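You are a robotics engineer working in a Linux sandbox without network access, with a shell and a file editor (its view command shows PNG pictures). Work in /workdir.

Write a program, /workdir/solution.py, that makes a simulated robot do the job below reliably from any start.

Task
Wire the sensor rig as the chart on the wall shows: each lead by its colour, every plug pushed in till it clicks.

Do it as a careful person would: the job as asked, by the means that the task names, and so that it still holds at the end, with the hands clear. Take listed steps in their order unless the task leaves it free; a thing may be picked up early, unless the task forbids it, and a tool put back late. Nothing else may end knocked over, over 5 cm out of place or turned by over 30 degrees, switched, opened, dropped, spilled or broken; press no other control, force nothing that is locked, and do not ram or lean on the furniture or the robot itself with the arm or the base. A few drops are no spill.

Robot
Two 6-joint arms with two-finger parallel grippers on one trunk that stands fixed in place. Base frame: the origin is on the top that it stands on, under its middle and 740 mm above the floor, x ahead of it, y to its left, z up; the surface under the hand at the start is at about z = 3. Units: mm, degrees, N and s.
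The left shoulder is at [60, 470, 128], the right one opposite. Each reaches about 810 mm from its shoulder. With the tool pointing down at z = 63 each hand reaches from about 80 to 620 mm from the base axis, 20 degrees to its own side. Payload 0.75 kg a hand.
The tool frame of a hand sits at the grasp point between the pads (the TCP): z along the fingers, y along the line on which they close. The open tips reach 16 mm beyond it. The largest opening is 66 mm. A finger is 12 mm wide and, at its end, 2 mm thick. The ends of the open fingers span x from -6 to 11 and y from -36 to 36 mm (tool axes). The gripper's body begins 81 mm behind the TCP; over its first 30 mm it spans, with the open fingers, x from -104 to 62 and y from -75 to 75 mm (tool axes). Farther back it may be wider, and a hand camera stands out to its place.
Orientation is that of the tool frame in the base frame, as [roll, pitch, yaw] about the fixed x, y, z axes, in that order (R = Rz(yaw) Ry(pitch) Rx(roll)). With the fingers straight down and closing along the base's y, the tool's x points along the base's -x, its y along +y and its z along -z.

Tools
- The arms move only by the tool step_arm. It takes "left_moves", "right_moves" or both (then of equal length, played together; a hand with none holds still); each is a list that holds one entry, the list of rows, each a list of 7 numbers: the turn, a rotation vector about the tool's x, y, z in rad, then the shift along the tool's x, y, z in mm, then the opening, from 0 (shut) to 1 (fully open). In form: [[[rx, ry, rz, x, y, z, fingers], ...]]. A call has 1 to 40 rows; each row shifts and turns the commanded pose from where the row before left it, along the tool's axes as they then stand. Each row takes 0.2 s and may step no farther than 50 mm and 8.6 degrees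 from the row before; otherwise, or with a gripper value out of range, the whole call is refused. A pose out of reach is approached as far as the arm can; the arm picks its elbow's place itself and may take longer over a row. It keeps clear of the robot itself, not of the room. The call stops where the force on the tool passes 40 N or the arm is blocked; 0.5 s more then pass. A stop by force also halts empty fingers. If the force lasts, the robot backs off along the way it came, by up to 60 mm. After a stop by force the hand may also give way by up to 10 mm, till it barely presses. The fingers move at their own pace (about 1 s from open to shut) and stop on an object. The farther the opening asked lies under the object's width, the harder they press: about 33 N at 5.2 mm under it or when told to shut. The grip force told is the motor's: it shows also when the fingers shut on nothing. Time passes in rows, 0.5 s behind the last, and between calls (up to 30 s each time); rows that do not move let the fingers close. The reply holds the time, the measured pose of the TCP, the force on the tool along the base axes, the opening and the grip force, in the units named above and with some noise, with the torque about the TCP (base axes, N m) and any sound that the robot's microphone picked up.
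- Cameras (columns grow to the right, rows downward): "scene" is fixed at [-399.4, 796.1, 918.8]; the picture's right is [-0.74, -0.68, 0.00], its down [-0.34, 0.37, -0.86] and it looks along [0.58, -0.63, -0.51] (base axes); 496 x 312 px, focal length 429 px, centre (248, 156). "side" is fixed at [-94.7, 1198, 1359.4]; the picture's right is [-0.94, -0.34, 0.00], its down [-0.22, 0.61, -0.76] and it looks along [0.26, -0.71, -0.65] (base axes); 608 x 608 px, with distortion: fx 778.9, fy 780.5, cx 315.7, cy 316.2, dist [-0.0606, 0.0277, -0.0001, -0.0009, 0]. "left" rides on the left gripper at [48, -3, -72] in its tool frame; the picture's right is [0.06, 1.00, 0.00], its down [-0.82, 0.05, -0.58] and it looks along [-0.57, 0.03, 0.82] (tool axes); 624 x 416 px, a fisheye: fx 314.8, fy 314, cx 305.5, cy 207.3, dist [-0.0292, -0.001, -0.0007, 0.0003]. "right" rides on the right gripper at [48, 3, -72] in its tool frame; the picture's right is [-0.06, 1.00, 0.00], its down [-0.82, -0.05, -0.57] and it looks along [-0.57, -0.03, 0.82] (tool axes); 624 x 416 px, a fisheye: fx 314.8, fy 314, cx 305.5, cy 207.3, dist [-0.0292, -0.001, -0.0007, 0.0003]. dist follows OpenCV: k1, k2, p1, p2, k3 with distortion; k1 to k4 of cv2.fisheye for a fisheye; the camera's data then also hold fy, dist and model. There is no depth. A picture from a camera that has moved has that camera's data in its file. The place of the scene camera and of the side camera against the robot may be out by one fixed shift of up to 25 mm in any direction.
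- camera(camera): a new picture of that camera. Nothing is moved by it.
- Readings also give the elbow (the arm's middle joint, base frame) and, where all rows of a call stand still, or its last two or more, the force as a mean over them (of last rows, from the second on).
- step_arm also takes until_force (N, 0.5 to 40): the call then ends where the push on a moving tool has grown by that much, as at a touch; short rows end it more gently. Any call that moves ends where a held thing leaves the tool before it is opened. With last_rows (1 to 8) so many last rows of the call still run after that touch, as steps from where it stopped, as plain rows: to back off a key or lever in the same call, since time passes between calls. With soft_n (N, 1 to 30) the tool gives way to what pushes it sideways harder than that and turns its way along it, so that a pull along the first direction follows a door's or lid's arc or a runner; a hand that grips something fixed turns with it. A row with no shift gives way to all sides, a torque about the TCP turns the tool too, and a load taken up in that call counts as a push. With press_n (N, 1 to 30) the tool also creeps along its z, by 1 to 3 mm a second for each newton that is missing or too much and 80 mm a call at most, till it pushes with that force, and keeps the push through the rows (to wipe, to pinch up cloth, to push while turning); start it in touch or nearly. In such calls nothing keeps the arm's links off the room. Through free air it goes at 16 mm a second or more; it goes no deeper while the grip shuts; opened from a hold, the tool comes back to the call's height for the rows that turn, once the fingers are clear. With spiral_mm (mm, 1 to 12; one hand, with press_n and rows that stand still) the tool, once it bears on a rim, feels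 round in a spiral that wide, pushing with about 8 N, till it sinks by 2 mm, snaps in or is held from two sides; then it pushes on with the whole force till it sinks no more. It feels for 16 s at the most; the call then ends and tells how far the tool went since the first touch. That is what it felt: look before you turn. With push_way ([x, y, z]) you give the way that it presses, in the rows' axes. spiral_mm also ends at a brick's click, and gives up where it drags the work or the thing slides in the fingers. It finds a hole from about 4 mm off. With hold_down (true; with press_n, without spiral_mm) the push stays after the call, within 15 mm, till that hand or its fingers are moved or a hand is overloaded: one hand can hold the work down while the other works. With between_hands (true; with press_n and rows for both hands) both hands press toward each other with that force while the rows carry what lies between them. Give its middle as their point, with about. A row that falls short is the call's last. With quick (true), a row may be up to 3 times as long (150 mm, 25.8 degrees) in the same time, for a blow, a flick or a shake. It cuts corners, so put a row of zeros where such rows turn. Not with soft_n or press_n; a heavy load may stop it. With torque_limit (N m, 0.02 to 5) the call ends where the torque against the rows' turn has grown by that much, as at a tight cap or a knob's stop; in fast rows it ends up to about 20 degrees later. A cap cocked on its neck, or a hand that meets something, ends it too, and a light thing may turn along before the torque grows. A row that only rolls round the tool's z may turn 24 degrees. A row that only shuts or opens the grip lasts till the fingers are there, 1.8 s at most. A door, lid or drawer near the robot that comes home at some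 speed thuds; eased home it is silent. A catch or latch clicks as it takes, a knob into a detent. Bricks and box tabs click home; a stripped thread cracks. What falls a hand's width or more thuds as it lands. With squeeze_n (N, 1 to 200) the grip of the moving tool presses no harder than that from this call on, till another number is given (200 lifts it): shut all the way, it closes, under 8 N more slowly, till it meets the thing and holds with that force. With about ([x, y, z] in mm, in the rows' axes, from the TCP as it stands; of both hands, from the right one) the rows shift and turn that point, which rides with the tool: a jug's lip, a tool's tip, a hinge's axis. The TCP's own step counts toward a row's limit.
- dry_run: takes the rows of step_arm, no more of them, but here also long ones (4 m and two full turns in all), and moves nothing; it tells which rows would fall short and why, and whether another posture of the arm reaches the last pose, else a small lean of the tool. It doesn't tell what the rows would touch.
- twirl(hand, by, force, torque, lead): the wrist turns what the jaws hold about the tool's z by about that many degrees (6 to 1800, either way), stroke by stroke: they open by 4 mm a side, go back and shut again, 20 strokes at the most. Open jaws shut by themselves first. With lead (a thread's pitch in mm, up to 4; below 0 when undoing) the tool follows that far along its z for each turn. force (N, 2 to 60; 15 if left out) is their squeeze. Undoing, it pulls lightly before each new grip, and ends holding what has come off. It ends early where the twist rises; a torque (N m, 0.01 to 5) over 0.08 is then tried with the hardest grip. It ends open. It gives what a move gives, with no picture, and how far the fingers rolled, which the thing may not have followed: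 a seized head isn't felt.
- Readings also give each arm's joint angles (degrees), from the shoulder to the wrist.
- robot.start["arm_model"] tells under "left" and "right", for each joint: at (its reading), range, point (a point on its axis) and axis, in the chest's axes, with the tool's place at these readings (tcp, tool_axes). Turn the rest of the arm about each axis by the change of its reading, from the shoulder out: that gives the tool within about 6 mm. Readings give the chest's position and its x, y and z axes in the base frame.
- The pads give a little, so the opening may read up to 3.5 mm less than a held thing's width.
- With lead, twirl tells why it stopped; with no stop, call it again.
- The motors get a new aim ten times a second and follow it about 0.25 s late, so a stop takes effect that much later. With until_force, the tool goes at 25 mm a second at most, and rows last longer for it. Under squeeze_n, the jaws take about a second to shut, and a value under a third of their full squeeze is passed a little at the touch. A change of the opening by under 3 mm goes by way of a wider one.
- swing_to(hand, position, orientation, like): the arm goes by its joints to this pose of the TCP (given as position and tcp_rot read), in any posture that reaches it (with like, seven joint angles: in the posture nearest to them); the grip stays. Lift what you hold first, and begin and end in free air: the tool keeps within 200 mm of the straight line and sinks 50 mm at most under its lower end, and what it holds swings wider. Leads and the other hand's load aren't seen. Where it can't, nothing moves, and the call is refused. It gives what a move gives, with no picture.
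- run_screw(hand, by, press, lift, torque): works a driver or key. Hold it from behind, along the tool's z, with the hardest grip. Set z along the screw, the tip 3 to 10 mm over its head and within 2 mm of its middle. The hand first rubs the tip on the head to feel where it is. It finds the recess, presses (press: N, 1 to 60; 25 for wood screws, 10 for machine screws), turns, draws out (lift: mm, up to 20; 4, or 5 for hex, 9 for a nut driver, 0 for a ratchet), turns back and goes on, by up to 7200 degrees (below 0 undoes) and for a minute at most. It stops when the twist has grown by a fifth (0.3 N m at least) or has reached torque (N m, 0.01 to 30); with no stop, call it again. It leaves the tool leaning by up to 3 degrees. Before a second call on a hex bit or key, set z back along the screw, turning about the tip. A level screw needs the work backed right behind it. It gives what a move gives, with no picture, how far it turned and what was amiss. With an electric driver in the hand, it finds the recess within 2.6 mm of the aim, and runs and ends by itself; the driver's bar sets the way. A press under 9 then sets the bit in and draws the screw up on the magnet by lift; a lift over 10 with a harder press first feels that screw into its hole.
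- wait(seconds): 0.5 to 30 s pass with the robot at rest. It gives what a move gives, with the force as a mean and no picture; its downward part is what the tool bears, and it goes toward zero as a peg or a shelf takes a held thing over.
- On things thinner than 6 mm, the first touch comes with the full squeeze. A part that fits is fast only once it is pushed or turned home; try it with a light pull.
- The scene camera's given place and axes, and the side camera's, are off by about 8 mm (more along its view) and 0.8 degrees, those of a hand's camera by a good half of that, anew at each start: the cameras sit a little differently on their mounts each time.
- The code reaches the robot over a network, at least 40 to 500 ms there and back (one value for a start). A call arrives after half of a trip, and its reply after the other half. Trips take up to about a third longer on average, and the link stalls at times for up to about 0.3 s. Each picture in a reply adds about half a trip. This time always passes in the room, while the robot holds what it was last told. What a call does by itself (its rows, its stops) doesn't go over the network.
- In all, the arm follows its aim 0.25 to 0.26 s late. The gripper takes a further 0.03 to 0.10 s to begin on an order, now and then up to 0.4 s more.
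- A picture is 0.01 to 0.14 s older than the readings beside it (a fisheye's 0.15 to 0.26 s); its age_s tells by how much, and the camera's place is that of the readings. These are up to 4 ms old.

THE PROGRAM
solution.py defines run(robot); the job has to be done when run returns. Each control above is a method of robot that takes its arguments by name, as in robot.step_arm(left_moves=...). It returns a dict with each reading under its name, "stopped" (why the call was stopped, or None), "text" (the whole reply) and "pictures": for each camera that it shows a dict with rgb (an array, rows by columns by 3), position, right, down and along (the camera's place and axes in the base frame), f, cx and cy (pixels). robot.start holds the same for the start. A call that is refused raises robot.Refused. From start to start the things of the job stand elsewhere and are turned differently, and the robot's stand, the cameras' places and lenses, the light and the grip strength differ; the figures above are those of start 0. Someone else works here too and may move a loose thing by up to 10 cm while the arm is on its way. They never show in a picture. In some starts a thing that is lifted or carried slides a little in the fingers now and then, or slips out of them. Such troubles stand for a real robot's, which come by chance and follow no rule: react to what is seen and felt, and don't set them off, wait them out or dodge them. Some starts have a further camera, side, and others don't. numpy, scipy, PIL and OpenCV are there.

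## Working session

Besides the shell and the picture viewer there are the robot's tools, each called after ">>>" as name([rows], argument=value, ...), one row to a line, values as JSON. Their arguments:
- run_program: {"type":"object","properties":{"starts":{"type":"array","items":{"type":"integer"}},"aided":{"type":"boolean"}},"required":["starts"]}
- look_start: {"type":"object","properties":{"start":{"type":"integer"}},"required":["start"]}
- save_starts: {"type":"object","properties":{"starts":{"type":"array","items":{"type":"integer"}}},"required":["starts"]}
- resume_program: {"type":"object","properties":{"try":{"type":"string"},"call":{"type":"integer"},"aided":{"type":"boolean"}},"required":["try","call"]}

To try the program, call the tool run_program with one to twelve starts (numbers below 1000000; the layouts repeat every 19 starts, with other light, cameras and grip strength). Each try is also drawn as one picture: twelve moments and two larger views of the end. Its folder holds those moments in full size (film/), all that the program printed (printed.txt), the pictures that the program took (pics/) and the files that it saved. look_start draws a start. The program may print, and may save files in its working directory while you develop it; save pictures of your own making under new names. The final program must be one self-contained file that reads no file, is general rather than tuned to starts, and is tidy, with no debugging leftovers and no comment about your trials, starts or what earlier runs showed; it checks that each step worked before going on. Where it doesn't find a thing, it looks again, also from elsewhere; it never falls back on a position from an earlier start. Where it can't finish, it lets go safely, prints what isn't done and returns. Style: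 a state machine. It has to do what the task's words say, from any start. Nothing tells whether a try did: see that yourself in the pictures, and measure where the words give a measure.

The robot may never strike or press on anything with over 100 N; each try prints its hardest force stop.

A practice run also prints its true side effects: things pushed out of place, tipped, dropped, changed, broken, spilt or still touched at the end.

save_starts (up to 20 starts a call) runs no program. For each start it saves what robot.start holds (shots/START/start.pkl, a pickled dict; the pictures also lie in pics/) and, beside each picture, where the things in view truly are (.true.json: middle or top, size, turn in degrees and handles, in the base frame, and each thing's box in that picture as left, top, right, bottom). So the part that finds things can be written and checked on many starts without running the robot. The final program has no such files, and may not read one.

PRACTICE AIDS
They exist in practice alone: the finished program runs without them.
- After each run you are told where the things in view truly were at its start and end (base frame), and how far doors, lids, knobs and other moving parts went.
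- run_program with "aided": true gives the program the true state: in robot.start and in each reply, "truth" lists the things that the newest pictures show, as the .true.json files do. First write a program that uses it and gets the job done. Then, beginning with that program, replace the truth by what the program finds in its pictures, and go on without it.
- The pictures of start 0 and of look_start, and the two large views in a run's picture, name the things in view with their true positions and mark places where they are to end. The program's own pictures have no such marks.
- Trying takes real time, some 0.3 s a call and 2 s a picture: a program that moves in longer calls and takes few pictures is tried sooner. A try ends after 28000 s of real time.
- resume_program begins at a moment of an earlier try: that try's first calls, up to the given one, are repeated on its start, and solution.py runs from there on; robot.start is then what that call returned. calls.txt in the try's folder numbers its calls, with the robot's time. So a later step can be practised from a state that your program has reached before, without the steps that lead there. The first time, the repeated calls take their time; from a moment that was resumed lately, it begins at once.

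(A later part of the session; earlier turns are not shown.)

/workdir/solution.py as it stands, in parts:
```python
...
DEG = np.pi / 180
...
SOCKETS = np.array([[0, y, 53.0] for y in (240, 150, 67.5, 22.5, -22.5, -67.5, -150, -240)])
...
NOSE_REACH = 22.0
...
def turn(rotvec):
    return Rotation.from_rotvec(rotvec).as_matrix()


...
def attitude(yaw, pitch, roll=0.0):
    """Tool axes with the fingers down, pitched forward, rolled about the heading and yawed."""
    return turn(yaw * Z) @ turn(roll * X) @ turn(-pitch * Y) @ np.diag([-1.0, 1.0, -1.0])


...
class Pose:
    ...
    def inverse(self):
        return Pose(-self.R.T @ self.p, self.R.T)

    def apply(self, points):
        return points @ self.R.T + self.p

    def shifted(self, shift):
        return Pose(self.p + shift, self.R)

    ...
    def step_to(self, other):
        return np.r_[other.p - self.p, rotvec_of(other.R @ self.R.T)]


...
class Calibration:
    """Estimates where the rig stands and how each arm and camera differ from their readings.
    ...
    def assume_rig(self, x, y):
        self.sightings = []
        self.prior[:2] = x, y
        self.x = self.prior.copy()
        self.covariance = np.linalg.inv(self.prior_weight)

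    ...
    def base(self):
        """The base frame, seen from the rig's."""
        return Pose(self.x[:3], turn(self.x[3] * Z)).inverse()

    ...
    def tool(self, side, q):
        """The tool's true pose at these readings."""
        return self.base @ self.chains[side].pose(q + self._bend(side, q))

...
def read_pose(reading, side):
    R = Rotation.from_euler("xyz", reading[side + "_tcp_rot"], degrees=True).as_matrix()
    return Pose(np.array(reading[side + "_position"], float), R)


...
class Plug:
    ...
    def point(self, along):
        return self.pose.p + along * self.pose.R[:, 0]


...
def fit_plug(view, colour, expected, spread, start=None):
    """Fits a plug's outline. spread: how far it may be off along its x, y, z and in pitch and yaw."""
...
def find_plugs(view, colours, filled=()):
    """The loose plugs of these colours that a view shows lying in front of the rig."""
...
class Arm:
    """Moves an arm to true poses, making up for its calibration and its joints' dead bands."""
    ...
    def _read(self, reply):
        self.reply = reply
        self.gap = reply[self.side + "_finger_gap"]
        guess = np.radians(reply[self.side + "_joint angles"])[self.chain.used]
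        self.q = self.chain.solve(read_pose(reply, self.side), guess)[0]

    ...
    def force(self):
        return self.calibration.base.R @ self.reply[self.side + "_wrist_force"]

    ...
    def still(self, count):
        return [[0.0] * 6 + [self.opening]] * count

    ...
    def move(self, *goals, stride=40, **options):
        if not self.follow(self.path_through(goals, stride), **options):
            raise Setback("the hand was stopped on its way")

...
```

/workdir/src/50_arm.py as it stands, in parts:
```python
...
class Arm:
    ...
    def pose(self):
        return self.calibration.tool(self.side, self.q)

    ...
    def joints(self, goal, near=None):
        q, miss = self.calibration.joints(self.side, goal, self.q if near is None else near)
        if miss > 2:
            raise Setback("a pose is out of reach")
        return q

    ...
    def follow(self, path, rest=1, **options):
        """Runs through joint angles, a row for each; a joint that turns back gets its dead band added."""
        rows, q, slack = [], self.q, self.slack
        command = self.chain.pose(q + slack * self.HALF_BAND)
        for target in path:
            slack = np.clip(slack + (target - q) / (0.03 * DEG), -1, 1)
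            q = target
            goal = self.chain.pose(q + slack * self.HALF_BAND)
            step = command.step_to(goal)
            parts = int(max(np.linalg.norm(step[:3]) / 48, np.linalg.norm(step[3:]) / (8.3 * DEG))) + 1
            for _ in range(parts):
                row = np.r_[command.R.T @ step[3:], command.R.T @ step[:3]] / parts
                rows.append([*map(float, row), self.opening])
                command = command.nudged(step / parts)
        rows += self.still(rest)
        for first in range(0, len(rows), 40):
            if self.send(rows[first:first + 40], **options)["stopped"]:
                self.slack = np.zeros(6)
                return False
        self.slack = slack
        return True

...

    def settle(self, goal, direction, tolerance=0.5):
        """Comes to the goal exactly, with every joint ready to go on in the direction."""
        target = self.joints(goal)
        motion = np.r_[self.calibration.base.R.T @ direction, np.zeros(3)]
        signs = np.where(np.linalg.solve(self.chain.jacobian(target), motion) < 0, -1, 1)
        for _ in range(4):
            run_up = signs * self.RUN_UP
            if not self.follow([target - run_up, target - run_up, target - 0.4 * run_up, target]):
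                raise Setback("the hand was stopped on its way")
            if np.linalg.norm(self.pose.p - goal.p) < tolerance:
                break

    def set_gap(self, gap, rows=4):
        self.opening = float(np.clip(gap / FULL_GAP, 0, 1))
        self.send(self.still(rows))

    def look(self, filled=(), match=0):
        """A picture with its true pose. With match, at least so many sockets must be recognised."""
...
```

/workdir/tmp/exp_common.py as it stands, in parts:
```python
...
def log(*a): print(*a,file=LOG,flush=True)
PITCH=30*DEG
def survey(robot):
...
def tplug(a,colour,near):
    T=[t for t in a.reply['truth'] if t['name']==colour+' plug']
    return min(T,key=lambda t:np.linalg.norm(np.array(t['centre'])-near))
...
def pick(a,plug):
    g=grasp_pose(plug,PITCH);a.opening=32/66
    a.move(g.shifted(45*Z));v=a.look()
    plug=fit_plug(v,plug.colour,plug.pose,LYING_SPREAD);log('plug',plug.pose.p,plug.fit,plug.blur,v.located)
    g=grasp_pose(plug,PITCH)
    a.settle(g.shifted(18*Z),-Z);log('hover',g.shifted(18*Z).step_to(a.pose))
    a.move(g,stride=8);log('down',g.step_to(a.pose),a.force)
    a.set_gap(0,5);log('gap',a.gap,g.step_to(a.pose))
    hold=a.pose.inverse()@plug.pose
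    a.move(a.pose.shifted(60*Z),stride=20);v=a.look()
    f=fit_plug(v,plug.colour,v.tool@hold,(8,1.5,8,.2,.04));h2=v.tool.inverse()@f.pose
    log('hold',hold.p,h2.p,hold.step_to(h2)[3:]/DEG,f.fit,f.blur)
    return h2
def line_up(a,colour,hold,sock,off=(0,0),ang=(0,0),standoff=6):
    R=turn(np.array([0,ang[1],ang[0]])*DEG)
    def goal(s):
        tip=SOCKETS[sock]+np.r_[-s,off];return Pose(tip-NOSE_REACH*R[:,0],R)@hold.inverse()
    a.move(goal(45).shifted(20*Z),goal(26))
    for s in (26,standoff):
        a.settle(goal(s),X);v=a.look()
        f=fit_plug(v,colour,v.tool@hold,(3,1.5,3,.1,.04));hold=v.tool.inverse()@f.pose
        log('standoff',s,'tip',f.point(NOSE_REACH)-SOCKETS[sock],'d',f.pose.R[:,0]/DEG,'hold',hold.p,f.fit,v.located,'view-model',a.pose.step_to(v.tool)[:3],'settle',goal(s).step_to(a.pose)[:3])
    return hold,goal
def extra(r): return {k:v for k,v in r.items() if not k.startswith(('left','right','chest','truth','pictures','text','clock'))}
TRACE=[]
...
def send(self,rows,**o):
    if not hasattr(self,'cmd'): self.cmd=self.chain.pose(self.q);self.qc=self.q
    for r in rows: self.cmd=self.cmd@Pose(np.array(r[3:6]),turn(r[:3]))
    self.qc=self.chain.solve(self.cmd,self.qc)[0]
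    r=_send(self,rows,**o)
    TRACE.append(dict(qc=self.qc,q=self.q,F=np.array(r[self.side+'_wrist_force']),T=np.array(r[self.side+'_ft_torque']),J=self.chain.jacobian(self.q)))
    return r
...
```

```bash
cd /workdir && cat src/[1-5]*.py tmp/exp_common.py > solution.py && cat >> solution.py <<'E'
def run(robot):
    cal=Calibration(robot.start);cal.assume_rig(528,-200)
    a=Arm(robot,'right',cal)
    goal=Pose(SOCKETS[3]+[-80,0,40],attitude(0,PITCH))
    a.move(goal.shifted(60*Z),goal)
    R=read_pose(a.reply,'right').R;p0=read_pose(a.reply,'right')
    def go(d,n=1,rest=3): a.send([[0,0,0,*(R.T@np.array(d,float)),1]]*n+a.still(rest))
    def P(): 
        s=p0.step_to(read_pose(a.reply,'right'));return np.r_[s[:3],s[3:]/DEG]
    for k in range(3):
        go([-5,0,0],4);log('back',P())
        go([2,0,0],10,1);log('fwd ',P())
        for w in (1,2,5,10):
            a._read(robot.wait(seconds=w));log('  w',w,P())
    for ax in (1,2):
        d=np.eye(3)[ax];out=[]
        for s in [1]*6+[-1]*12+[1]*6:
            go(d*s);out.append(P()[:3])
        log('axis',ax);log(np.array(out).T)
E
```

```text
(no output)
```

>>> run_program(starts=[0])

```text
start 0: the program ran to its end; ended at 158 s after 67 calls; force stops 0; side effects: none; picture: runs/007_start0/film.png
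truly, at the start (base frame, mm): yellow lead middle [345.0, -97.0, 6.0]; yellow plug middle [469.0, -75.0, 11.0], turned -100.0 degrees; yellow plug middle [456.0, -158.0, 11.0], turned -100.0 degrees; blue lead middle [354.0, 9.0, 6.0]; blue plug middle [474.0, 51.0, 11.0], turned -90.0 degrees; blue plug middle [474.0, -33.0, 11.0], turned -90.0 degrees; orange lead middle [226.0, -284.0, 6.0]; orange plug middle [353.0, -292.0, 11.0], turned -113.0 degrees; orange plug middle [320.0, -369.0, 11.0], turned -113.0 degrees; green lead middle [349.0, -261.0, 7.0]; green plug middle [473.0, -221.0, 11.0], turned -98.0 degrees; green plug middle [461.0, -305.0, 11.0], turned -98.0 degrees; black loupe middle [260.0, 410.0, 20.0], turned -90.0 degrees; red caddy middle [450.0, 290.0, 15.0], turned -90.0 degrees; orange oilstone middle [250.0, 338.0, 13.0], turned 0.0 degrees; marking blue tin middle [260.0, 255.0, 16.0], turned -90.0 degrees
truly, at the end (base frame, mm): yellow lead middle [345.0, -97.0, 6.0]; yellow plug middle [469.0, -75.0, 11.0], turned -100.0 degrees; yellow plug middle [456.0, -158.0, 11.0], turned -100.0 degrees; blue lead middle [354.0, 9.0, 6.0]; blue plug middle [474.0, 51.0, 11.0], turned -90.0 degrees; blue plug middle [474.0, -33.0, 11.0], turned -90.0 degrees; orange lead middle [226.0, -284.0, 6.0]; orange plug middle [353.0, -292.0, 11.0], turned -113.0 degrees; orange plug middle [320.0, -369.0, 11.0], turned -113.0 degrees; green lead middle [349.0, -261.0, 7.0]; green plug middle [473.0, -221.0, 11.0], turned -98.0 degrees; green plug middle [461.0, -305.0, 11.0], turned -98.0 degrees; black loupe middle [260.0, 410.0, 20.0], turned -90.0 degrees; red caddy middle [450.0, 290.0, 15.0], turned -90.0 degrees; orange oilstone middle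 [250.0, 338.0, 13.0], turned 0.0 degrees; marking blue tin middle [260.0, 255.0, 16.0], turned -90.0 degrees
```

```bash
cd /workdir && cat $(ls -d runs/* | tail -1)/log.txt
```

```text
back [-17.4   -2.    -9.6   -0.97   0.79   0.06]
fwd  [-3.5  -3.2  -4.3  -0.35  0.5   0.2 ]
  w 1 [-3.2  -3.   -4.1  -0.35  0.4   0.2 ]
  w 2 [-2.7  -2.6  -3.9  -0.35  0.4   0.1 ]
  w 5 [-2.   -2.2  -3.6  -0.27  0.4   0.15]
  w 10 [-1.1  -1.9  -3.4  -0.26  0.3   0.05]
back [-16.1   -2.9  -10.    -0.97   0.89   0.06]
fwd  [-3.4  -2.4  -5.5  -0.44  0.5   0.15]
  w 1 [-3.1  -2.3  -5.3  -0.35  0.5   0.2 ]
  w 2 [-2.8  -2.2  -5.   -0.35  0.4   0.1 ]
  w 5 [-2.1  -2.   -4.6  -0.27  0.4   0.15]
  w 10 [-1.3  -1.6  -4.6  -0.26  0.4   0.05]
back [-17.1   -1.8   -9.4   -0.8    0.79   0.16]
fwd  [-3.5  -3.9  -7.1  -0.53  0.59  0.11]
  w 1 [-3.2  -3.7  -6.9  -0.44  0.5   0.15]
  w 2 [-2.6  -3.6  -6.6  -0.44  0.5   0.05]
  w 5 [-2.   -3.1  -6.3  -0.35  0.4   0.1 ]
  w 10 [-1.2  -2.8  -6.2  -0.26  0.4   0.05]
axis 1
[[ -1.2  -0.5  -0.3   0.    0.7   0.6   0.6   0.7   0.6   0.3   0.2  -0.4  -0.6   0.   -0.4  -0.2  -0.1  -0.2  -0.2  -0.2  -0.2  -0.2  -0.1   0. ]
 [ -2.8  -2.8  -2.5  -1.9  -0.3   0.8   1.1   1.4   1.5   1.4   1.2   0.6  -0.8  -1.5  -2.9  -3.9  -4.9  -5.1  -5.2  -5.3  -5.3  -5.6  -5.5  -5.5]
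 [ -6.2  -6.7  -6.5  -6.   -5.7  -5.1  -5.   -4.9  -5.   -5.4  -5.6  -6.8  -8.3  -8.7  -9.9 -10.2 -10.7 -10.7 -10.7 -10.6 -10.4 -10.4 -10.1  -9.6]]
axis 2
[[ 0.   0.2  0.1 -0.2 -0.3 -0.4 -0.6 -0.4 -0.3  0.   0.5  1.3  1.1  1.3  1.6  1.9  1.9  1.7  1.6  1.5  0.8  0.5 -0.2 -0.6]
 [-5.6 -5.6 -5.7 -5.6 -5.6 -5.7 -4.6 -4.2 -3.9 -3.5 -2.9 -2.2 -2.3 -2.  -1.3 -1.1 -0.9 -1.6 -1.7 -1.8 -2.3 -2.8 -3.3 -3.5]
 [-9.2 -8.9 -8.4 -7.9 -7.5 -7.1 -6.5 -6.2 -6.  -5.7 -5.4 -5.3 -5.4 -5.5 -5.5 -5.7 -6.2 -7.8 -8.1 -8.3 -8.6 -8.8 -9.2 -9.3]]
```

```bash
cd /workdir && python3 - <<'E'
import re
s=open('src/50_arm.py').read()
old=s[s.index("    def settle("):s.index("    def set_gap(")]
new='''    def edge(self, goal, gain=0.6, extra=0.0, **options):
        """A small step on to the goal that also makes up a share of the last step's miss."""
        target = self.joints(goal)
        start = self.target + gain * (self.q - self.target)
        command = self.chain.pose(start + self.slack * self.HALF_BAND)
        step = command.step_to(self.chain.pose(target + self.slack * self.HALF_BAND + extra))
        row = np.r_[command.R.T @ step[3:], command.R.T @ step[:3]]
        self.target = target
        return self.send([[*map(float, row), self.opening]] + self.still(1), **options)

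'''
s=s.replace(old,new).replace("        self.slack = slack\n        return True","        self.slack, self.target = slack, q\n        return True")
open('src/50_arm.py','w').write(s)
s=open('tmp/exp_common.py').read()
s=s.replace("a.settle(g.shifted(18*Z),-Z);","a.move(g.shifted(30*Z),stride=8);a.edge(g.shifted(24*Z),1);a.edge(g.shifted(18*Z));")
s=s.replace("a.move(g,stride=8);log('down'","[a.edge(g.shifted(h*Z)) for h in (11,5,0)];log('down'")
old=s[s.index("def line_up"):s.index("def extra")]
new='''def line_up(a,colour,hold,sock,off=(0,0),ang=(0,0),first=True):
    R=turn(np.array([0,ang[1],ang[0]])*DEG)
    H=[hold,np.zeros(3)]
    def goal(s):
        tip=SOCKETS[sock]+np.r_[-s,off]-H[1];return Pose(tip-NOSE_REACH*R[:,0],R)@H[0].inverse()
    def tip(): return (a.pose@H[0]).apply(NOSE_REACH*X)+H[1]-SOCKETS[sock]
    if first: a.move(goal(55).shifted(20*Z),goal(45))
    else: a.move(goal(45),stride=15)
    a.move(goal(30),stride=5)
    out=[]
    for s in (26,21,16,12,8,5,2.5):
        a.edge(goal(s),1 if s==26 else .6);out.append(tip()-np.r_[-s,off])
        if s==21:
            v=a.look()
            f=fit_plug(v,colour,v.tool@H[0],(3,1.5,3,.1,.04));H[0]=v.tool.inverse()@f.pose
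            H[1]=f.point(NOSE_REACH)-(a.pose@H[0]).apply(NOSE_REACH*X)
    if first: log(np.array(out).T,H[1],f.fit,v.located)
    return H[0],goal,tip
'''
s=s.replace(old,new)
open('tmp/exp_common.py','w').write(s)
E
cat src/[1-5]*.py tmp/exp_common.py > solution.py && cat >> solution.py <<'E'
def run(robot):
    cal,a,V=survey(robot)
    ps=[p for v in V[1:] for p in find_plugs(v,['yellow']) if p.fit>.8]
    plug=min(ps,key=lambda p:p.pose.p[1])
    hold=pick(a,plug)
    for n,off in enumerate([(0,0),(1.2,0),(-1.2,0),(0,1.2),(0,-1.2),(2.4,0),(-2.4,0),(0,2.4),(0,-2.4)]):
        hold,goal,tip=line_up(a,'yellow',hold,3,off,first=n==0)
        t0=tip();F0=a.force
        for s in (1,-.5,-2,-3.5):
            a.edge(goal(s),.5)
            if s==1: t0=tip()
        t=tplug(a,'yellow',np.array([500,-177,53]))
        log(off,t0,tip(),a.force-F0,t['centre'],t['yaw'],t['tilt'])
    pickle.dump(TRACE,open('trace.pkl','wb'))
E
```

```text
(no output)
```

>>> run_program(starts=[0])

```text
start 0: the program crashed; ended at 46 s after 33 calls; force stops 0; side effects: rig yellow lead b is still touched; picture: runs/008_start0/film.png
truly, at the start (base frame, mm): yellow lead middle [345.0, -97.0, 6.0]; yellow plug middle [469.0, -75.0, 11.0], turned -100.0 degrees; yellow plug middle [456.0, -158.0, 11.0], turned -100.0 degrees; blue lead middle [354.0, 9.0, 6.0]; blue plug middle [474.0, 51.0, 11.0], turned -90.0 degrees; blue plug middle [474.0, -33.0, 11.0], turned -90.0 degrees; orange lead middle [226.0, -284.0, 6.0]; orange plug middle [353.0, -292.0, 11.0], turned -113.0 degrees; orange plug middle [320.0, -369.0, 11.0], turned -113.0 degrees; green lead middle [349.0, -261.0, 7.0]; green plug middle [473.0, -221.0, 11.0], turned -98.0 degrees; green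 plug middle [461.0, -305.0, 11.0], turned -98.0 degrees; black loupe middle [260.0, 410.0, 20.0], turned -90.0 degrees; red caddy middle [450.0, 290.0, 15.0], turned -90.0 degrees; orange oilstone middle [250.0, 338.0, 13.0], turned 0.0 degrees; marking blue tin middle [260.0, 255.0, 16.0], turned -90.0 degrees
truly, at the end (base frame, mm): yellow lead middle [372.0, -131.0, 18.0]; yellow plug middle [470.0, -72.0, 10.0], turned -99.0 degrees; yellow plug middle [505.0, -178.0, 53.0], turned -90.0 degrees; blue lead middle [354.0, 9.0, 6.0]; blue plug middle [474.0, 51.0, 11.0], turned -90.0 degrees; blue plug middle [474.0, -33.0, 11.0], turned -90.0 degrees; orange lead middle [226.0, -284.0, 6.0]; orange plug middle [353.0, -292.0, 11.0], turned -113.0 degrees; orange plug middle [320.0, -369.0, 11.0], turned -113.0 degrees; green lead middle [349.0, -261.0, 7.0]; green plug middle [473.0, -221.0, 11.0], turned -98.0 degrees; green plug middle [461.0, -305.0, 11.0], turned -98.0 degrees; black loupe middle [260.0, 410.0, 20.0], turned -90.0 degrees; red caddy middle [450.0, 290.0, 15.0], turned -90.0 degrees; orange oilstone middle [250.0, 338.0, 13.0], turned 0.0 degrees; marking blue tin middle [260.0, 255.0, 16.0], turned -90.0 degrees
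Traceback (most recent call last):
  File "solution.py", line 927, in run
    t=tplug(a,'yellow',np.array([500,-177,53]))
  File "solution.py", line 867, in tplug
    T=[t for t in a.reply['truth'] if t['name']==colour+' plug']
                  ~~~~~~~^^^^^^^^^
KeyError: 'truth'
```

```bash
cd /workdir && cat $(ls -d runs/* | tail -1)/log.txt
```

```text
located True [ 517.99 -203.81   -0.28   -0.01]
[True, True, True, True] [ 521.35 -200.37   -0.33   -0.  ] [  0.03  -0.19  -0.03   0.22   1.72  -2.86   0.    -0.02   0.02   0.18   0.11   0.    16.04 120.76 155.66  -0.52   0.32  -0.03]
plug [-65.19  40.69  13.13] 0.9583333333333334 0.1955915534358534 True
hover [-0.14 -1.81  0.83 -0.    0.   -0.01]
down [ 1.46 -0.86  0.64  0.   -0.01  0.  ] [1.  1.2 2.8]
gap 13.7 [ 1.25 -1.96  0.36 -0.   -0.   -0.  ]
hold [-11.45   1.81  18.11] [-9.99 -0.21 17.43] [0.25 1.49 0.42] 0.9166666666666666 0.31075097431030857
[[-0.29 -0.64 -1.81 -0.19  0.44 -0.04 -0.13]
 [-1.55 -0.3  -0.01 -0.59 -0.12 -1.4   0.54]
 [ 0.4   0.04 -1.42 -0.57 -0.02 -1.67  0.83]] [-0.68 -0.02 -1.39] 0.9305555555555556 True
```

>>> run_program(starts=[0], aided=true)

```text
start 0: the program ran to its end; ended at 184 s after 145 calls; force stops 0; side effects: rig yellow lead b is still touched; picture: runs/009_start0/film.png
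truly, at the start (base frame, mm): yellow lead middle [345.0, -97.0, 6.0]; yellow plug middle [469.0, -75.0, 11.0], turned -100.0 degrees; yellow plug middle [456.0, -158.0, 11.0], turned -100.0 degrees; blue lead middle [354.0, 9.0, 6.0]; blue plug middle [474.0, 51.0, 11.0], turned -90.0 degrees; blue plug middle [474.0, -33.0, 11.0], turned -90.0 degrees; orange lead middle [226.0, -284.0, 6.0]; orange plug middle [353.0, -292.0, 11.0], turned -113.0 degrees; orange plug middle [320.0, -369.0, 11.0], turned -113.0 degrees; green lead middle [349.0, -261.0, 7.0]; green plug middle [473.0, -221.0, 11.0], turned -98.0 degrees; green plug middle [461.0, -305.0, 11.0], turned -98.0 degrees; black loupe middle [260.0, 410.0, 20.0], turned -90.0 degrees; red caddy middle [450.0, 290.0, 15.0], turned -90.0 degrees; orange oilstone middle [250.0, 338.0, 13.0], turned 0.0 degrees; marking blue tin middle [260.0, 255.0, 16.0], turned -90.0 degrees
truly, at the end (base frame, mm): yellow lead middle [369.0, -139.0, 15.0]; yellow plug middle [470.0, -74.0, 10.0], turned -85.0 degrees; yellow plug middle [500.0, -176.0, 48.0], turned -89.0 degrees; blue lead middle [354.0, 9.0, 6.0]; blue plug middle [474.0, 51.0, 11.0], turned -90.0 degrees; blue plug middle [474.0, -33.0, 11.0], turned -90.0 degrees; orange lead middle [226.0, -284.0, 6.0]; orange plug middle [353.0, -292.0, 11.0], turned -113.0 degrees; orange plug middle [320.0, -369.0, 11.0], turned -113.0 degrees; green lead middle [349.0, -261.0, 7.0]; green plug middle [473.0, -221.0, 11.0], turned -98.0 degrees; green plug middle [461.0, -305.0, 11.0], turned -98.0 degrees; black loupe middle [260.0, 410.0, 20.0], turned -90.0 degrees; red caddy middle [450.0, 290.0, 15.0], turned -90.0 degrees; orange oilstone middle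 [250.0, 338.0, 13.0], turned 0.0 degrees; marking blue tin middle [260.0, 255.0, 16.0], turned -90.0 degrees
```

```bash
cd /workdir && cat $(ls -d runs/* | tail -1)/log.txt
```

```text
located True [ 519.37 -203.46   -0.2    -0.01]
[True, True, True, True] [ 521.53 -200.36    0.21   -0.  ] [  0.03  -0.26  -0.01   0.21   1.68  -2.89   0.    -0.02   0.03   0.15   0.09   0.    19.52 123.72 159.33  -0.5    0.26  -0.01]
plug [-65.27  40.6   13.03] 0.9444444444444444 0.20785631744318775 True
hover [ 0.11 -1.68 -0.01  0.   -0.   -0.01]
down [ 0.46 -1.4   0.42 -0.   -0.    0.  ] [0.2 0.9 3.5]
gap 13.8 [ 0.25 -1.6   0.04 -0.   -0.    0.  ]
hold [-12.53   1.53  18.4 ] [-10.73  -0.33  17.88] [0.34 1.38 0.6 ] 0.9027777777777778 0.35538321806803996
[[-0.56 -0.72 -1.35 -0.18  0.98 -0.91 -0.19]
 [-0.38 -0.22  0.08 -1.06 -0.88 -0.52  0.49]
 [ 0.18 -0.35 -1.21 -1.27  0.02 -1.47  0.68]] [0. 0. 0.] 0.9305555555555556 False
(0, 0) [-0.41  0.46  0.08] [ 1.81  0.11 -0.18] [-1.69 -1.9   2.1 ] [503.0, -177.0, 51.0] -89.0 94
(1.2, 0) [-1.62  2.02  0.88] [-1.7   4.22 -2.08] [-7.8  -0.42  0.7 ] [501.0, -173.0, 51.0] -89.0 91
(-1.2, 0) [-1.41 -0.77  0.16] [ 0.93 -0.39 -0.26] [-2.4  -0.51  1.1 ] [503.0, -178.0, 53.0] -89.0 91
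(0, 1.2) [-1.79 -0.04  1.02] [0.91 0.06 0.39] [-3.2  -1.11  1.5 ] [503.0, -177.0, 53.0] -90.0 89
(0, -1.2) [-1.12  0.42 -1.28] [ 2.07 -0.22 -1.26] [-3.8  -1.31  1.9 ] [504.0, -178.0, 52.0] -89.0 92
(2.4, 0) [-1.41  3.42  0.08] [-1.43  5.07 -3.09] [-7.59 -3.73  1.1 ] [501.0, -172.0, 51.0] -89.0 91
(-2.4, 0) [-1.63 -3.18 -0.62] [ 1.24 -0.18 -1.69] [-4.39 -2.22  0.2 ] [503.0, -178.0, 52.0] -88.0 91
(0, 2.4) [-1.44  0.22  2.09] [ 1.16  0.06 -0.1 ] [-3.99 -2.22 -1.3 ] [503.0, -177.0, 53.0] -90.0 89
(0, -2.4) [-2.08 -0.58 -3.45] [-1.64  1.4  -5.69] [-8.99 -2.54  0.8 ] [500.0, -176.0, 48.0] -89.0 93
```

```bash
cd /workdir && cat src/[1-5]*.py tmp/exp_common.py > solution.py && cat >> solution.py <<'E'
def run(robot):
    cal,a,V=survey(robot)
    for colour,sock,mode in (('yellow',3,'fb'),('green',4,'press')):
        a.opening=32/66
        a.move(Pose(np.array([-200,0,200.]),attitude(0,15*DEG)));v=a.look(filled=(3,))
        ps=[p for p in find_plugs(v,[colour],(3,)) if p.fit>.7]
        plug=min(ps,key=lambda p:abs(p.pose.p[1]))
        hold=pick(a,plug)
        hold,goal,tip=line_up(a,colour,hold,sock)
        near=cal.base.inverse().apply(SOCKETS[sock]-25*X)
        for s in (0,-2.5): a.edge(goal(s),.5)
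        n0=len(TRACE)
        if mode=='fb':
            for k in range(25):
                e=a.pose.step_to(goal(-tip()[0]))*.8;e[0]=2
                R=a.pose.R
                a.send([[*(R.T@e[3:]),*(R.T@e[:3]),0]]+a.still(2))
                t=tplug(a,colour,near)
                log(k,tip(),a.force,t['centre'],t['yaw'],t['tilt'],extra(a.reply))
                if a.reply['stopped'] or len(extra(a.reply))>1 or a.force[0]<-33: break
        else:
            for f in (10,18,26):
                a.send(a.still(10),press_n=f,push_way=list(a.pose.R.T@X))
                t=tplug(a,colour,near)
                log(f,tip(),a.force,t['centre'],t['yaw'],t['tilt'],extra(a.reply))
                log(a.reply['text'].split('clock')[0])
        log(n0,len(TRACE),[l for l in a.reply['text'].split('\n') if not l.startswith(('left','right','chest'))])
        a.look()
        a.set_gap(24);a.move(a.pose.shifted(60*Z-20*X));a.look()
        log(tplug(a,colour,near))
    pickle.dump(TRACE,open('trace.pkl','wb'))
E
```

```text
(no output)
```

>>> run_program(starts=[0], aided=true)

```text
start 0: the program ran to its end; ended at 116 s after 85 calls; force stops 1, the hardest at 40 N; side effects: none; picture: runs/010_start0/film.png
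truly, at the start (base frame, mm): yellow lead middle [345.0, -97.0, 6.0]; yellow plug middle [469.0, -75.0, 11.0], turned -100.0 degrees; yellow plug middle [456.0, -158.0, 11.0], turned -100.0 degrees; blue lead middle [354.0, 9.0, 6.0]; blue plug middle [474.0, 51.0, 11.0], turned -90.0 degrees; blue plug middle [474.0, -33.0, 11.0], turned -90.0 degrees; orange lead middle [226.0, -284.0, 6.0]; orange plug middle [353.0, -292.0, 11.0], turned -113.0 degrees; orange plug middle [320.0, -369.0, 11.0], turned -113.0 degrees; green lead middle [349.0, -261.0, 7.0]; green plug middle [473.0, -221.0, 11.0], turned -98.0 degrees; green plug middle [461.0, -305.0, 11.0], turned -98.0 degrees; black loupe middle [260.0, 410.0, 20.0], turned -90.0 degrees; red caddy middle [450.0, 290.0, 15.0], turned -90.0 degrees; orange oilstone middle [250.0, 338.0, 13.0], turned 0.0 degrees; marking blue tin middle [260.0, 255.0, 16.0], turned -90.0 degrees
truly, at the end (base frame, mm): yellow lead middle [375.0, -136.0, 18.0]; yellow plug middle [470.0, -72.0, 10.0], turned -98.0 degrees; yellow plug middle [511.0, -178.0, 52.0], turned -88.0 degrees; blue lead middle [354.0, 9.0, 6.0]; blue plug middle [474.0, 51.0, 11.0], turned -90.0 degrees; blue plug middle [474.0, -33.0, 11.0], turned -90.0 degrees; orange lead middle [226.0, -284.0, 6.0]; orange plug middle [353.0, -292.0, 11.0], turned -113.0 degrees; orange plug middle [320.0, -369.0, 11.0], turned -113.0 degrees; green lead middle [367.0, -257.0, 19.0]; green plug middle [507.0, -222.0, 51.0], turned -90.0 degrees; green plug middle [461.0, -306.0, 11.0], turned -97.0 degrees; black loupe middle [260.0, 410.0, 20.0], turned -90.0 degrees; red caddy middle [450.0, 290.0, 15.0], turned -90.0 degrees; orange oilstone middle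 [250.0, 338.0, 13.0], turned 0.0 degrees; marking blue tin middle [260.0, 255.0, 16.0], turned -90.0 degrees
```

```bash
cd /workdir && cat $(ls -d runs/* | tail -1)/log.txt
```

```text
located True [ 518.65 -203.47   -0.23   -0.01]
[True, True, True, True] [ 521.14 -200.34   -0.13   -0.  ] [  0.03  -0.25  -0.     0.26   1.68  -2.88   0.    -0.03   0.03   0.16   0.09   0.    16.97 122.73 155.87  -0.5    0.31  -0.02]
plug [-65.46  40.29  13.28] 0.9444444444444444 0.14695817322137655 True
hover [-0.08 -0.58 -1.01 -0.    0.   -0.01]
down [ 0.74  0.6   1.09  0.    0.   -0.  ] [0.8 1.1 2.8]
gap 13.9 [ 1.22 -0.12  0.09 -0.   -0.    0.01]
hold [-11.96  -0.23  17.92] [-10.93   0.03  17.82] [-0.52  1.42 -0.86] 0.9166666666666666 0.24941420401310638
[[ 0.48 -2.01 -0.12  0.17 -0.15  0.46 -0.06]
 [-0.26 -0.05 -0.91 -0.93 -0.71  0.5  -0.44]
 [ 0.04 -0.05 -1.28  0.17 -1.42  0.99  0.39]] [-0.42  0.08  0.28] 0.9305555555555556 True
0 [ 3.08  0.53 -0.27] [-8.69 -5.72  3.8 ] [505.0, -177.0, 51.0] -91.0 95 {'stopped': None}
1 [ 3.45  0.69 -0.45] [-11.78  -7.13   3.  ] [505.0, -177.0, 51.0] -91.0 95 {'stopped': None}
2 [ 4.18  0.65 -1.02] [-14.58  -8.44   3.2 ] [506.0, -177.0, 50.0] -91.0 96 {'stopped': None}
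3 [ 4.74  0.67 -1.8 ] [-14.18  -7.24   4.3 ] [506.0, -177.0, 50.0] -91.0 97 {'stopped': None}
4 [ 4.91  0.74 -1.99] [-18.27 -11.35   2.9 ] [506.0, -177.0, 50.0] -91.0 97 {'stopped': None}
5 [ 5.38  0.72 -2.5 ] [-18.38  -7.95   1.6 ] [507.0, -177.0, 49.0] -91.0 98 {'stopped': None}
6 [ 5.45  0.74 -2.58] [-21.47 -10.35   1.2 ] [507.0, -177.0, 49.0] -91.0 98 {'stopped': None}
7 [ 5.65  0.64 -2.48] [-18.68  -7.85   2.9 ] [507.0, -177.0, 49.0] -91.0 98 {'stopped': None}
8 [ 5.84  0.64 -2.59] [-18.98  -7.75   2.1 ] [507.0, -177.0, 49.0] -91.0 98 {'stopped': None}
9 [ 5.84  0.65 -2.48] [-19.68  -7.85  -0.7 ] [507.0, -177.0, 49.0] -91.0 99 {'stopped': None}
10 [ 5.84  0.61 -2.47] [-23.57 -10.56  -2.9 ] [507.0, -177.0, 49.0] -91.0 98 {'stopped': None}
11 [ 6.04  0.54 -2.37] [-22.67 -10.36  -2.3 ] [507.0, -177.0, 49.0] -91.0 98 {'stopped': None}
12 [ 6.13  0.64 -2.28] [-20.38  -6.25  -0.8 ] [508.0, -177.0, 49.0] -91.0 98 {'stopped': None}
13 [ 6.73  0.66 -2.29] [-20.29  -5.35  -0.3 ] [508.0, -177.0, 49.0] -91.0 98 {'stopped': None}
14 [ 8.01  0.18 -1.67] [-19.09  -5.35  -1.2 ] [509.0, -177.0, 50.0] -91.0 98 {'stopped': None}
15 [ 9.25  0.39 -0.64] [-21.68  -7.56  -3.8 ] [511.0, -177.0, 50.0] -91.0 97 {'stopped': None, 'heard': 'snap'}
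25 41 ['clock: 66.9', 'heard: snap']
{'name': 'yellow plug', 'centre': [511.0, -178.0, 52.0], 'size': [15.0, 15.0, 55.0], 'yaw': -88.0, 'tilt': 92, 'foot_top_z': [43.0, 61.0]}
plug [-47.61 -22.23  12.92] 0.9444444444444444 0.24386619404938928 True
hover [ 0.26  0.07 -0.09 -0.    0.   -0.  ]
down [ 0.86 -0.24  0.5   0.   -0.   -0.  ] [0.3 2.6 4.8]
gap 13.7 [ 0.99 -1.35  0.24 -0.   -0.01 -0.  ]
hold [-11.68   1.25  18.41] [-9.81 -0.13 17.32] [0.08 1.8  0.13] 0.9166666666666666 0.34492363264127085
[[ 0.59 -0.3  -1.42 -0.05  0.14 -0.3  -0.04]
 [-1.52 -0.04  0.32  1.33 -0.05 -0.64  0.2 ]
 [-0.7  -0.07 -0.19  0.16 -1.2  -0.43  0.65]] [-0.31  0.09 -1.09] 0.9305555555555556 True
10 [ 5.13  0.33 -2.4 ] [-17.28  -8.54   4.7 ] [507.0, -222.0, 51.0] -91.0 95 {'stopped': None}

18 [ 7.41  0.28 -8.75] [-27.67 -13.06   5.7 ] [508.0, -222.0, 47.0] -91.0 103 {'stopped': None}

26 [  9.4    0.02 -11.55] [-0.7  0.4  3.8] [509.0, -222.0, 46.0] -89.0 107 {'stopped': 'stopped in row 7 (right hand): the force on the tool passed its limit at 40 N (the readings are from after the stop); the commanded pose is now the measured one', 'stops so far': '1, the hardest at 40 N', 'stopped in row 7 (right hand)': 'the force on the tool passed its limit at 40 N (the readings are from after the stop); the commanded pose is now the measured one'}

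64 67 ['clock: 111.3', 'stops so far: 1, the hardest at 40 N', 'stopped in row 7 (right hand): the force on the tool passed its limit at 40 N (the readings are from after the stop); the commanded pose is now the measured one']
{'name': 'green plug', 'centre': [507.0, -222.0, 51.0], 'size': [15.0, 15.0, 55.0], 'yaw': -90.0, 'tilt': 94, 'foot_top_z': [41.0, 61.0]}
```

```bash
cd /workdir && cat > tmp/t13.py <<'E'
import pickle,numpy as np
np.set_printoptions(precision=2,suppress=True,linewidth=200)
T=pickle.load(open('runs/010_start0/trace.pkl','rb'))[:44]
lag=np.array([t['qc']-t['q'] for t in T])
tau=np.array([t['J'].T@np.r_[t['F']/1000,t['T']] for t in T])
q=np.array([t['q'] for t in T])
for i in range(20,43):
    print(i,np.round(lag[i]*57.3,2),np.round(-tau[i],2),np.round((q[i]-q[i-1])*57.3,2),T[i]['T'])
E
python3 tmp/t13.py
```

```text
20 [-0.34  0.23 -1.24  1.3   0.14 -1.52] [ 0.37  0.22 -2.13 -0.28 -1.42 -0.05] [-0.34  0.59 -0.61  0.16 -0.19 -0.33] [-0.1   0.03 -0.12]
21 [-0.26  0.24 -0.76  0.53 -0.26 -0.62] [-0.08 -0.46 -1.91 -0.36 -1.   -0.07] [-0.34  0.34 -1.29  1.24  0.73 -1.74] [-0.05  0.   -0.11]
22 [-0.18  0.32 -0.82  0.3  -0.29 -0.46] [ 0.52 -0.49 -2.97 -0.4  -1.71 -0.06] [-0.25  0.21 -0.22  0.06 -0.06 -0.18] [-0.06  0.04 -0.11]
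23 [-0.29  0.35 -0.76  0.09 -0.44 -0.22] [ 0.46  1.01 -2.73 -0.29 -1.88 -0.02] [-0.06  0.31 -0.52  0.18  0.14 -0.43] [ 0.04 -0.09  0.  ]
24 [-0.56  0.39 -0.77 -0.19 -0.87 -0.2 ] [-0.02  0.89 -3.86 -0.63 -2.45 -0.13] [ 0.02  0.29 -0.44  0.26  0.4  -0.22] [ 0.05 -0.13 -0.12]
25 [-0.58  0.09 -0.39  0.09 -1.08 -0.3 ] [-0.06  1.13 -2.11 -0.28 -1.65  0.01] [-0.19  0.33 -0.28 -0.74 -0.23  0.4 ] [-0.16  0.05 -0.09]
26 [-0.8   0.14 -0.52  0.23 -1.19 -0.81] [-0.25  0.59 -3.32 -0.59 -2.17 -0.13] [-0.09  0.04 -0.08  0.27 -0.11 -0.03] [-0.13 -0.04 -0.23]
27 [-0.86  0.15 -0.61 -0.05 -1.18 -0.73] [-0.57  0.64 -4.04 -0.79 -2.43 -0.15] [-0.2   0.09 -0.13  0.49 -0.12 -0.64] [ 0.02 -0.11 -0.17]
28 [-0.93  0.1  -0.71 -0.38 -1.2  -0.23] [-0.88  0.94 -3.66 -0.79 -2.46 -0.1 ] [-0.09  0.15 -0.15  0.19  0.03 -0.64] [-0.21  0.14 -0.25]
29 [-0.98  0.12 -0.88 -0.9  -1.13  0.35] [-0.44  0.2  -5.6  -0.99 -3.2  -0.15] [-0.08  0.01 -0.04  0.25 -0.07 -0.26] [ 0.05 -0.14 -0.15]
30 [-1.18 -0.04 -1.01 -0.81 -1.15 -0.03] [-1.96 -0.39 -5.39 -1.38 -2.64 -0.16] [ 0.12  0.19 -0.09 -0.56  0.08  0.9 ] [ 0.11 -0.01 -0.12]
31 [-1.35 -0.14 -1.12 -0.98 -1.23 -0.12] [-1.86 -0.85 -6.75 -1.51 -3.32 -0.14] [-0.04  0.03 -0.09  0.2   0.07 -0.2 ] [ 0.08 -0.07 -0.11]
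32 [-1.51 -0.24 -1.23 -1.14 -1.3  -0.2 ] [-1.85 -0.13 -5.4  -1.35 -3.08 -0.18] [-0.03  0.   -0.03  0.03  0.01 -0.05] [-0.25  0.21 -0.36]
33 [-1.65 -0.33 -1.37 -1.3  -1.35 -0.09] [-2.08 -0.35 -5.51 -1.38 -2.9  -0.16] [-0.03  0.02 -0.02  0.03 -0.02 -0.21] [-0.11  0.05 -0.26]
34 [-1.83 -0.41 -1.51 -1.44 -1.42 -0.24] [-2.4  -1.78 -6.59 -1.8  -2.9  -0.18] [ 0.01  0.   -0.02 -0.01  0.03  0.18] [ 0.16  0.21 -0.11]
35 [-2.05 -0.54 -1.57 -1.51 -1.68 -0.35] [-2.46 -3.21 -8.79 -2.04 -3.75 -0.09] [ 0.05  0.06 -0.1  -0.07  0.2  -0.  ] [ 0.1   0.11 -0.04]
36 [-2.25 -0.68 -1.58 -1.59 -1.99 -0.34] [-2.22 -2.99 -8.48 -1.96 -3.77 -0.09] [-0.01  0.02 -0.06  0.01  0.07 -0.12] [ 0.    0.22 -0.1 ]
37 [-2.47 -0.81 -1.58 -1.69 -2.3  -0.35] [-3.13 -2.15 -6.8  -1.94 -3.1  -0.13] [ 0.    0.01 -0.05  0.02  0.03 -0.03] [-0.19  0.39 -0.27]
38 [-2.57 -0.92 -1.63 -1.92 -2.36 -0.35] [-3.37 -2.08 -6.65 -1.99 -3.16 -0.15] [-0.11 -0.    0.01  0.15 -0.24 -0.03] [-0.35  0.56 -0.39]
39 [-2.63 -0.92 -1.91 -1.72 -2.07 -0.7 ] [-2.98 -2.44 -6.63 -2.04 -3.03 -0.24] [-0.12 -0.05  0.13 -0.35 -0.37  0.27] [-0.21  0.62 -0.4 ]
40 [-2.76 -0.88 -2.15 -1.27 -1.91 -1.02] [-2.79 -3.9  -8.48 -2.28 -3.66 -0.26] [-0.03  0.06 -0.22 -0.18  0.08 -0.21] [-0.18  0.5  -0.41]
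41 [-0.85 -0.87 -0.49 -0.37 -0.66 -0.25] [-1.19 -2.27 -2.69 -0.62 -0.69  0.05] [-1.91 -0.01 -1.66 -0.91 -1.26 -0.77] [0.01 0.   0.07]
42 [ 0.31 -1.21 -0.75  0.29 -0.09 -0.09] [ 0.07 -2.11 -1.51 -0.28 -0.21 -0.04] [ 0.99 -8.61 -0.73  3.23  7.69 -4.57] [ 0.07 -0.08  0.  ]
```

```bash
cd /workdir && cat tmp/t10.py tmp/t11.py tmp/m.py; python3 tmp/m.py tmp/a.png 2 $(ls runs/010_start0/pics/*_right.png | tail -8 | head -4)
```

```text
import glob,pickle,time
for f in sorted(glob.glob('src/[1-5]*.py')): exec(open(f).read())
np.set_printoptions(precision=2,suppress=True,linewidth=170)
for st in (0,4,7):
    D=pickle.load(open(f'tmp/d{st}.pkl','rb'));S=pickle.load(open(f'shots/{st}/start.pkl','rb'))
    cal=Calibration(S);cal.assume_rig(500,-170);G=D['G'];true=Pose(np.r_[G[6:8],0],turn(G[8]*DEG*Z)).inverse()
    for side in ('right','left'):
        rs=[r for r in D['rec'] if r['side']==side and r['pic'] is not None]
        rs.sort(key=lambda r:len(r.get('sock',{}))<6)
        m=measure_mount([View(r['pic']) for r in rs[:3]],cal.mounts[side],rs[0]['read'][side+'_finger_gap'])
        print(st,side,'mount',m and m[0]*np.r_[1,1,1,[57.3]*3],m and np.sqrt(np.diag(np.linalg.inv(m[1])))*np.r_[1,1,1,[57.3]*3])
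        cal.add_mount(side,*m);E=[];P=[];t=time.time();nl=0
        for n,r in enumerate(rs):
            v=View(r['pic']);q=np.radians(r['read'][side+'_joint angles'])[cal.chains[side].used]
            q=cal.chains[side].solve(v.reported@cal.mounts[side].inverse(),q)[0]
            pre=cal.expect(side,q)[0]
            locate(v,cal,side,q,66,match=(6 if n==0 and side=='right' else 3 if n<3 else 0));nl+=v.located
            if 'd' in r and r['med']<.4 and len(r['plugs'])>=2:
                tp=true@v.reported.nudged(r['d']);E.append(tp.step_to(v.pose)*np.r_[1,1,1,[57.3]*3]);P.append(pre.step_to(v.pose)*np.r_[1,1,1,[57.3]*3])
        E=np.array(E);P=np.array(P)
        print('  located',nl,len(rs),'t',round((time.time()-t)/len(rs),2),'err vs BA mean',E.mean(0),'sd',E.std(0),'\n  first',E[0],E[1],E[2],'\n  innov sd',P[4:].std(0),'rig',cal.x[:4])
import glob,pickle,time
for f in sorted(glob.glob('src/[1-5]*.py')): exec(open(f).read())
np.set_printoptions(precision=2,suppress=True,linewidth=170)
for st in (0,4,7):
    D=pickle.load(open(f'tmp/d{st}.pkl','rb'));S=pickle.load(open(f'shots/{st}/start.pkl','rb'))
    cal=Calibration(S);cal.assume_rig(500,-170);G=D['G'];true=Pose(np.r_[G[6:8],0],turn(G[8]*DEG*Z)).inverse()
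    T=[(n,true.apply(C+5.5*d),d) for n,C,d in D['T']];E=[];bad=[];t0=0;nv=0
    for side in ('right',):
        rs=[r for r in D['rec'] if r['side']==side and r['pic'] is not None]
        rs.sort(key=lambda r:len(r.get('sock',{}))<6)
        cal.add_mount(side,*measure_mount([View(r['pic']) for r in rs[:3]],cal.mounts[side],rs[0]['read'][side+'_finger_gap']))
        for n,r in enumerate(rs):
            v=View(r['pic']);q=np.radians(r['read'][side+'_joint angles'])[cal.chains[side].used]
            q=cal.chains[side].solve(v.reported@cal.mounts[side].inverse(),q)[0]
            locate(v,cal,side,q,66,match=(6 if n==0 else 3 if n<3 else 0))
            t=time.time();ps=find_plugs(v,HUES);t0+=time.time()-t;nv+=1
            for p in ps:
                c,P,d=min([x for x in T if x[0]==p.colour],key=lambda x:np.linalg.norm(x[1]-p.pose.p))
                e=np.r_[p.pose.p-P,(heading(p.pose.R[:,0])-heading(d))/DEG,p.pose.R[2,0]/DEG,p.fit,np.linalg.norm(P-v.pose.p),p.blur]
                (E if np.abs(e[:3]).max()<8 and abs(e[3])<15 else bad).append(e)
    E=np.array(E);print(st,len(E),'bad',len(bad),'t',t0/nv)
    for lo,hi in ((0,160),(160,260),(260,700)):
        k=(E[:,6]>lo)&(E[:,6]<hi);print('  ',k.sum(),E[k].mean(0),E[k].std(0))
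    for b in bad[:8]: print('   bad',b)
import sys,cv2,numpy as np
def mont(ims,n):
    h=max(i.shape[0] for i in ims);w=max(i.shape[1] for i in ims)
    R=(len(ims)+n-1)//n
    o=np.zeros((R*h,n*w,3),np.uint8)
    for k,i in enumerate(ims):
        o[k//n*h:k//n*h+i.shape[0],k%n*w:k%n*w+i.shape[1]]=i
    return o
if __name__=='__main__':
    out,n=sys.argv[1],int(sys.argv[2])
    ims=[]
    for f in sys.argv[3:]:
        im=cv2.imread(f)
        if 'right' in f or 'left' in f: im=np.ascontiguousarray(im[::-1,::-1])
        cv2.putText(im,f.split('/')[-1][:-4],(5,20),0,0.6,(0,255,255),1); ims.append(im)
    cv2.imwrite(out,mont(ims,n))
```

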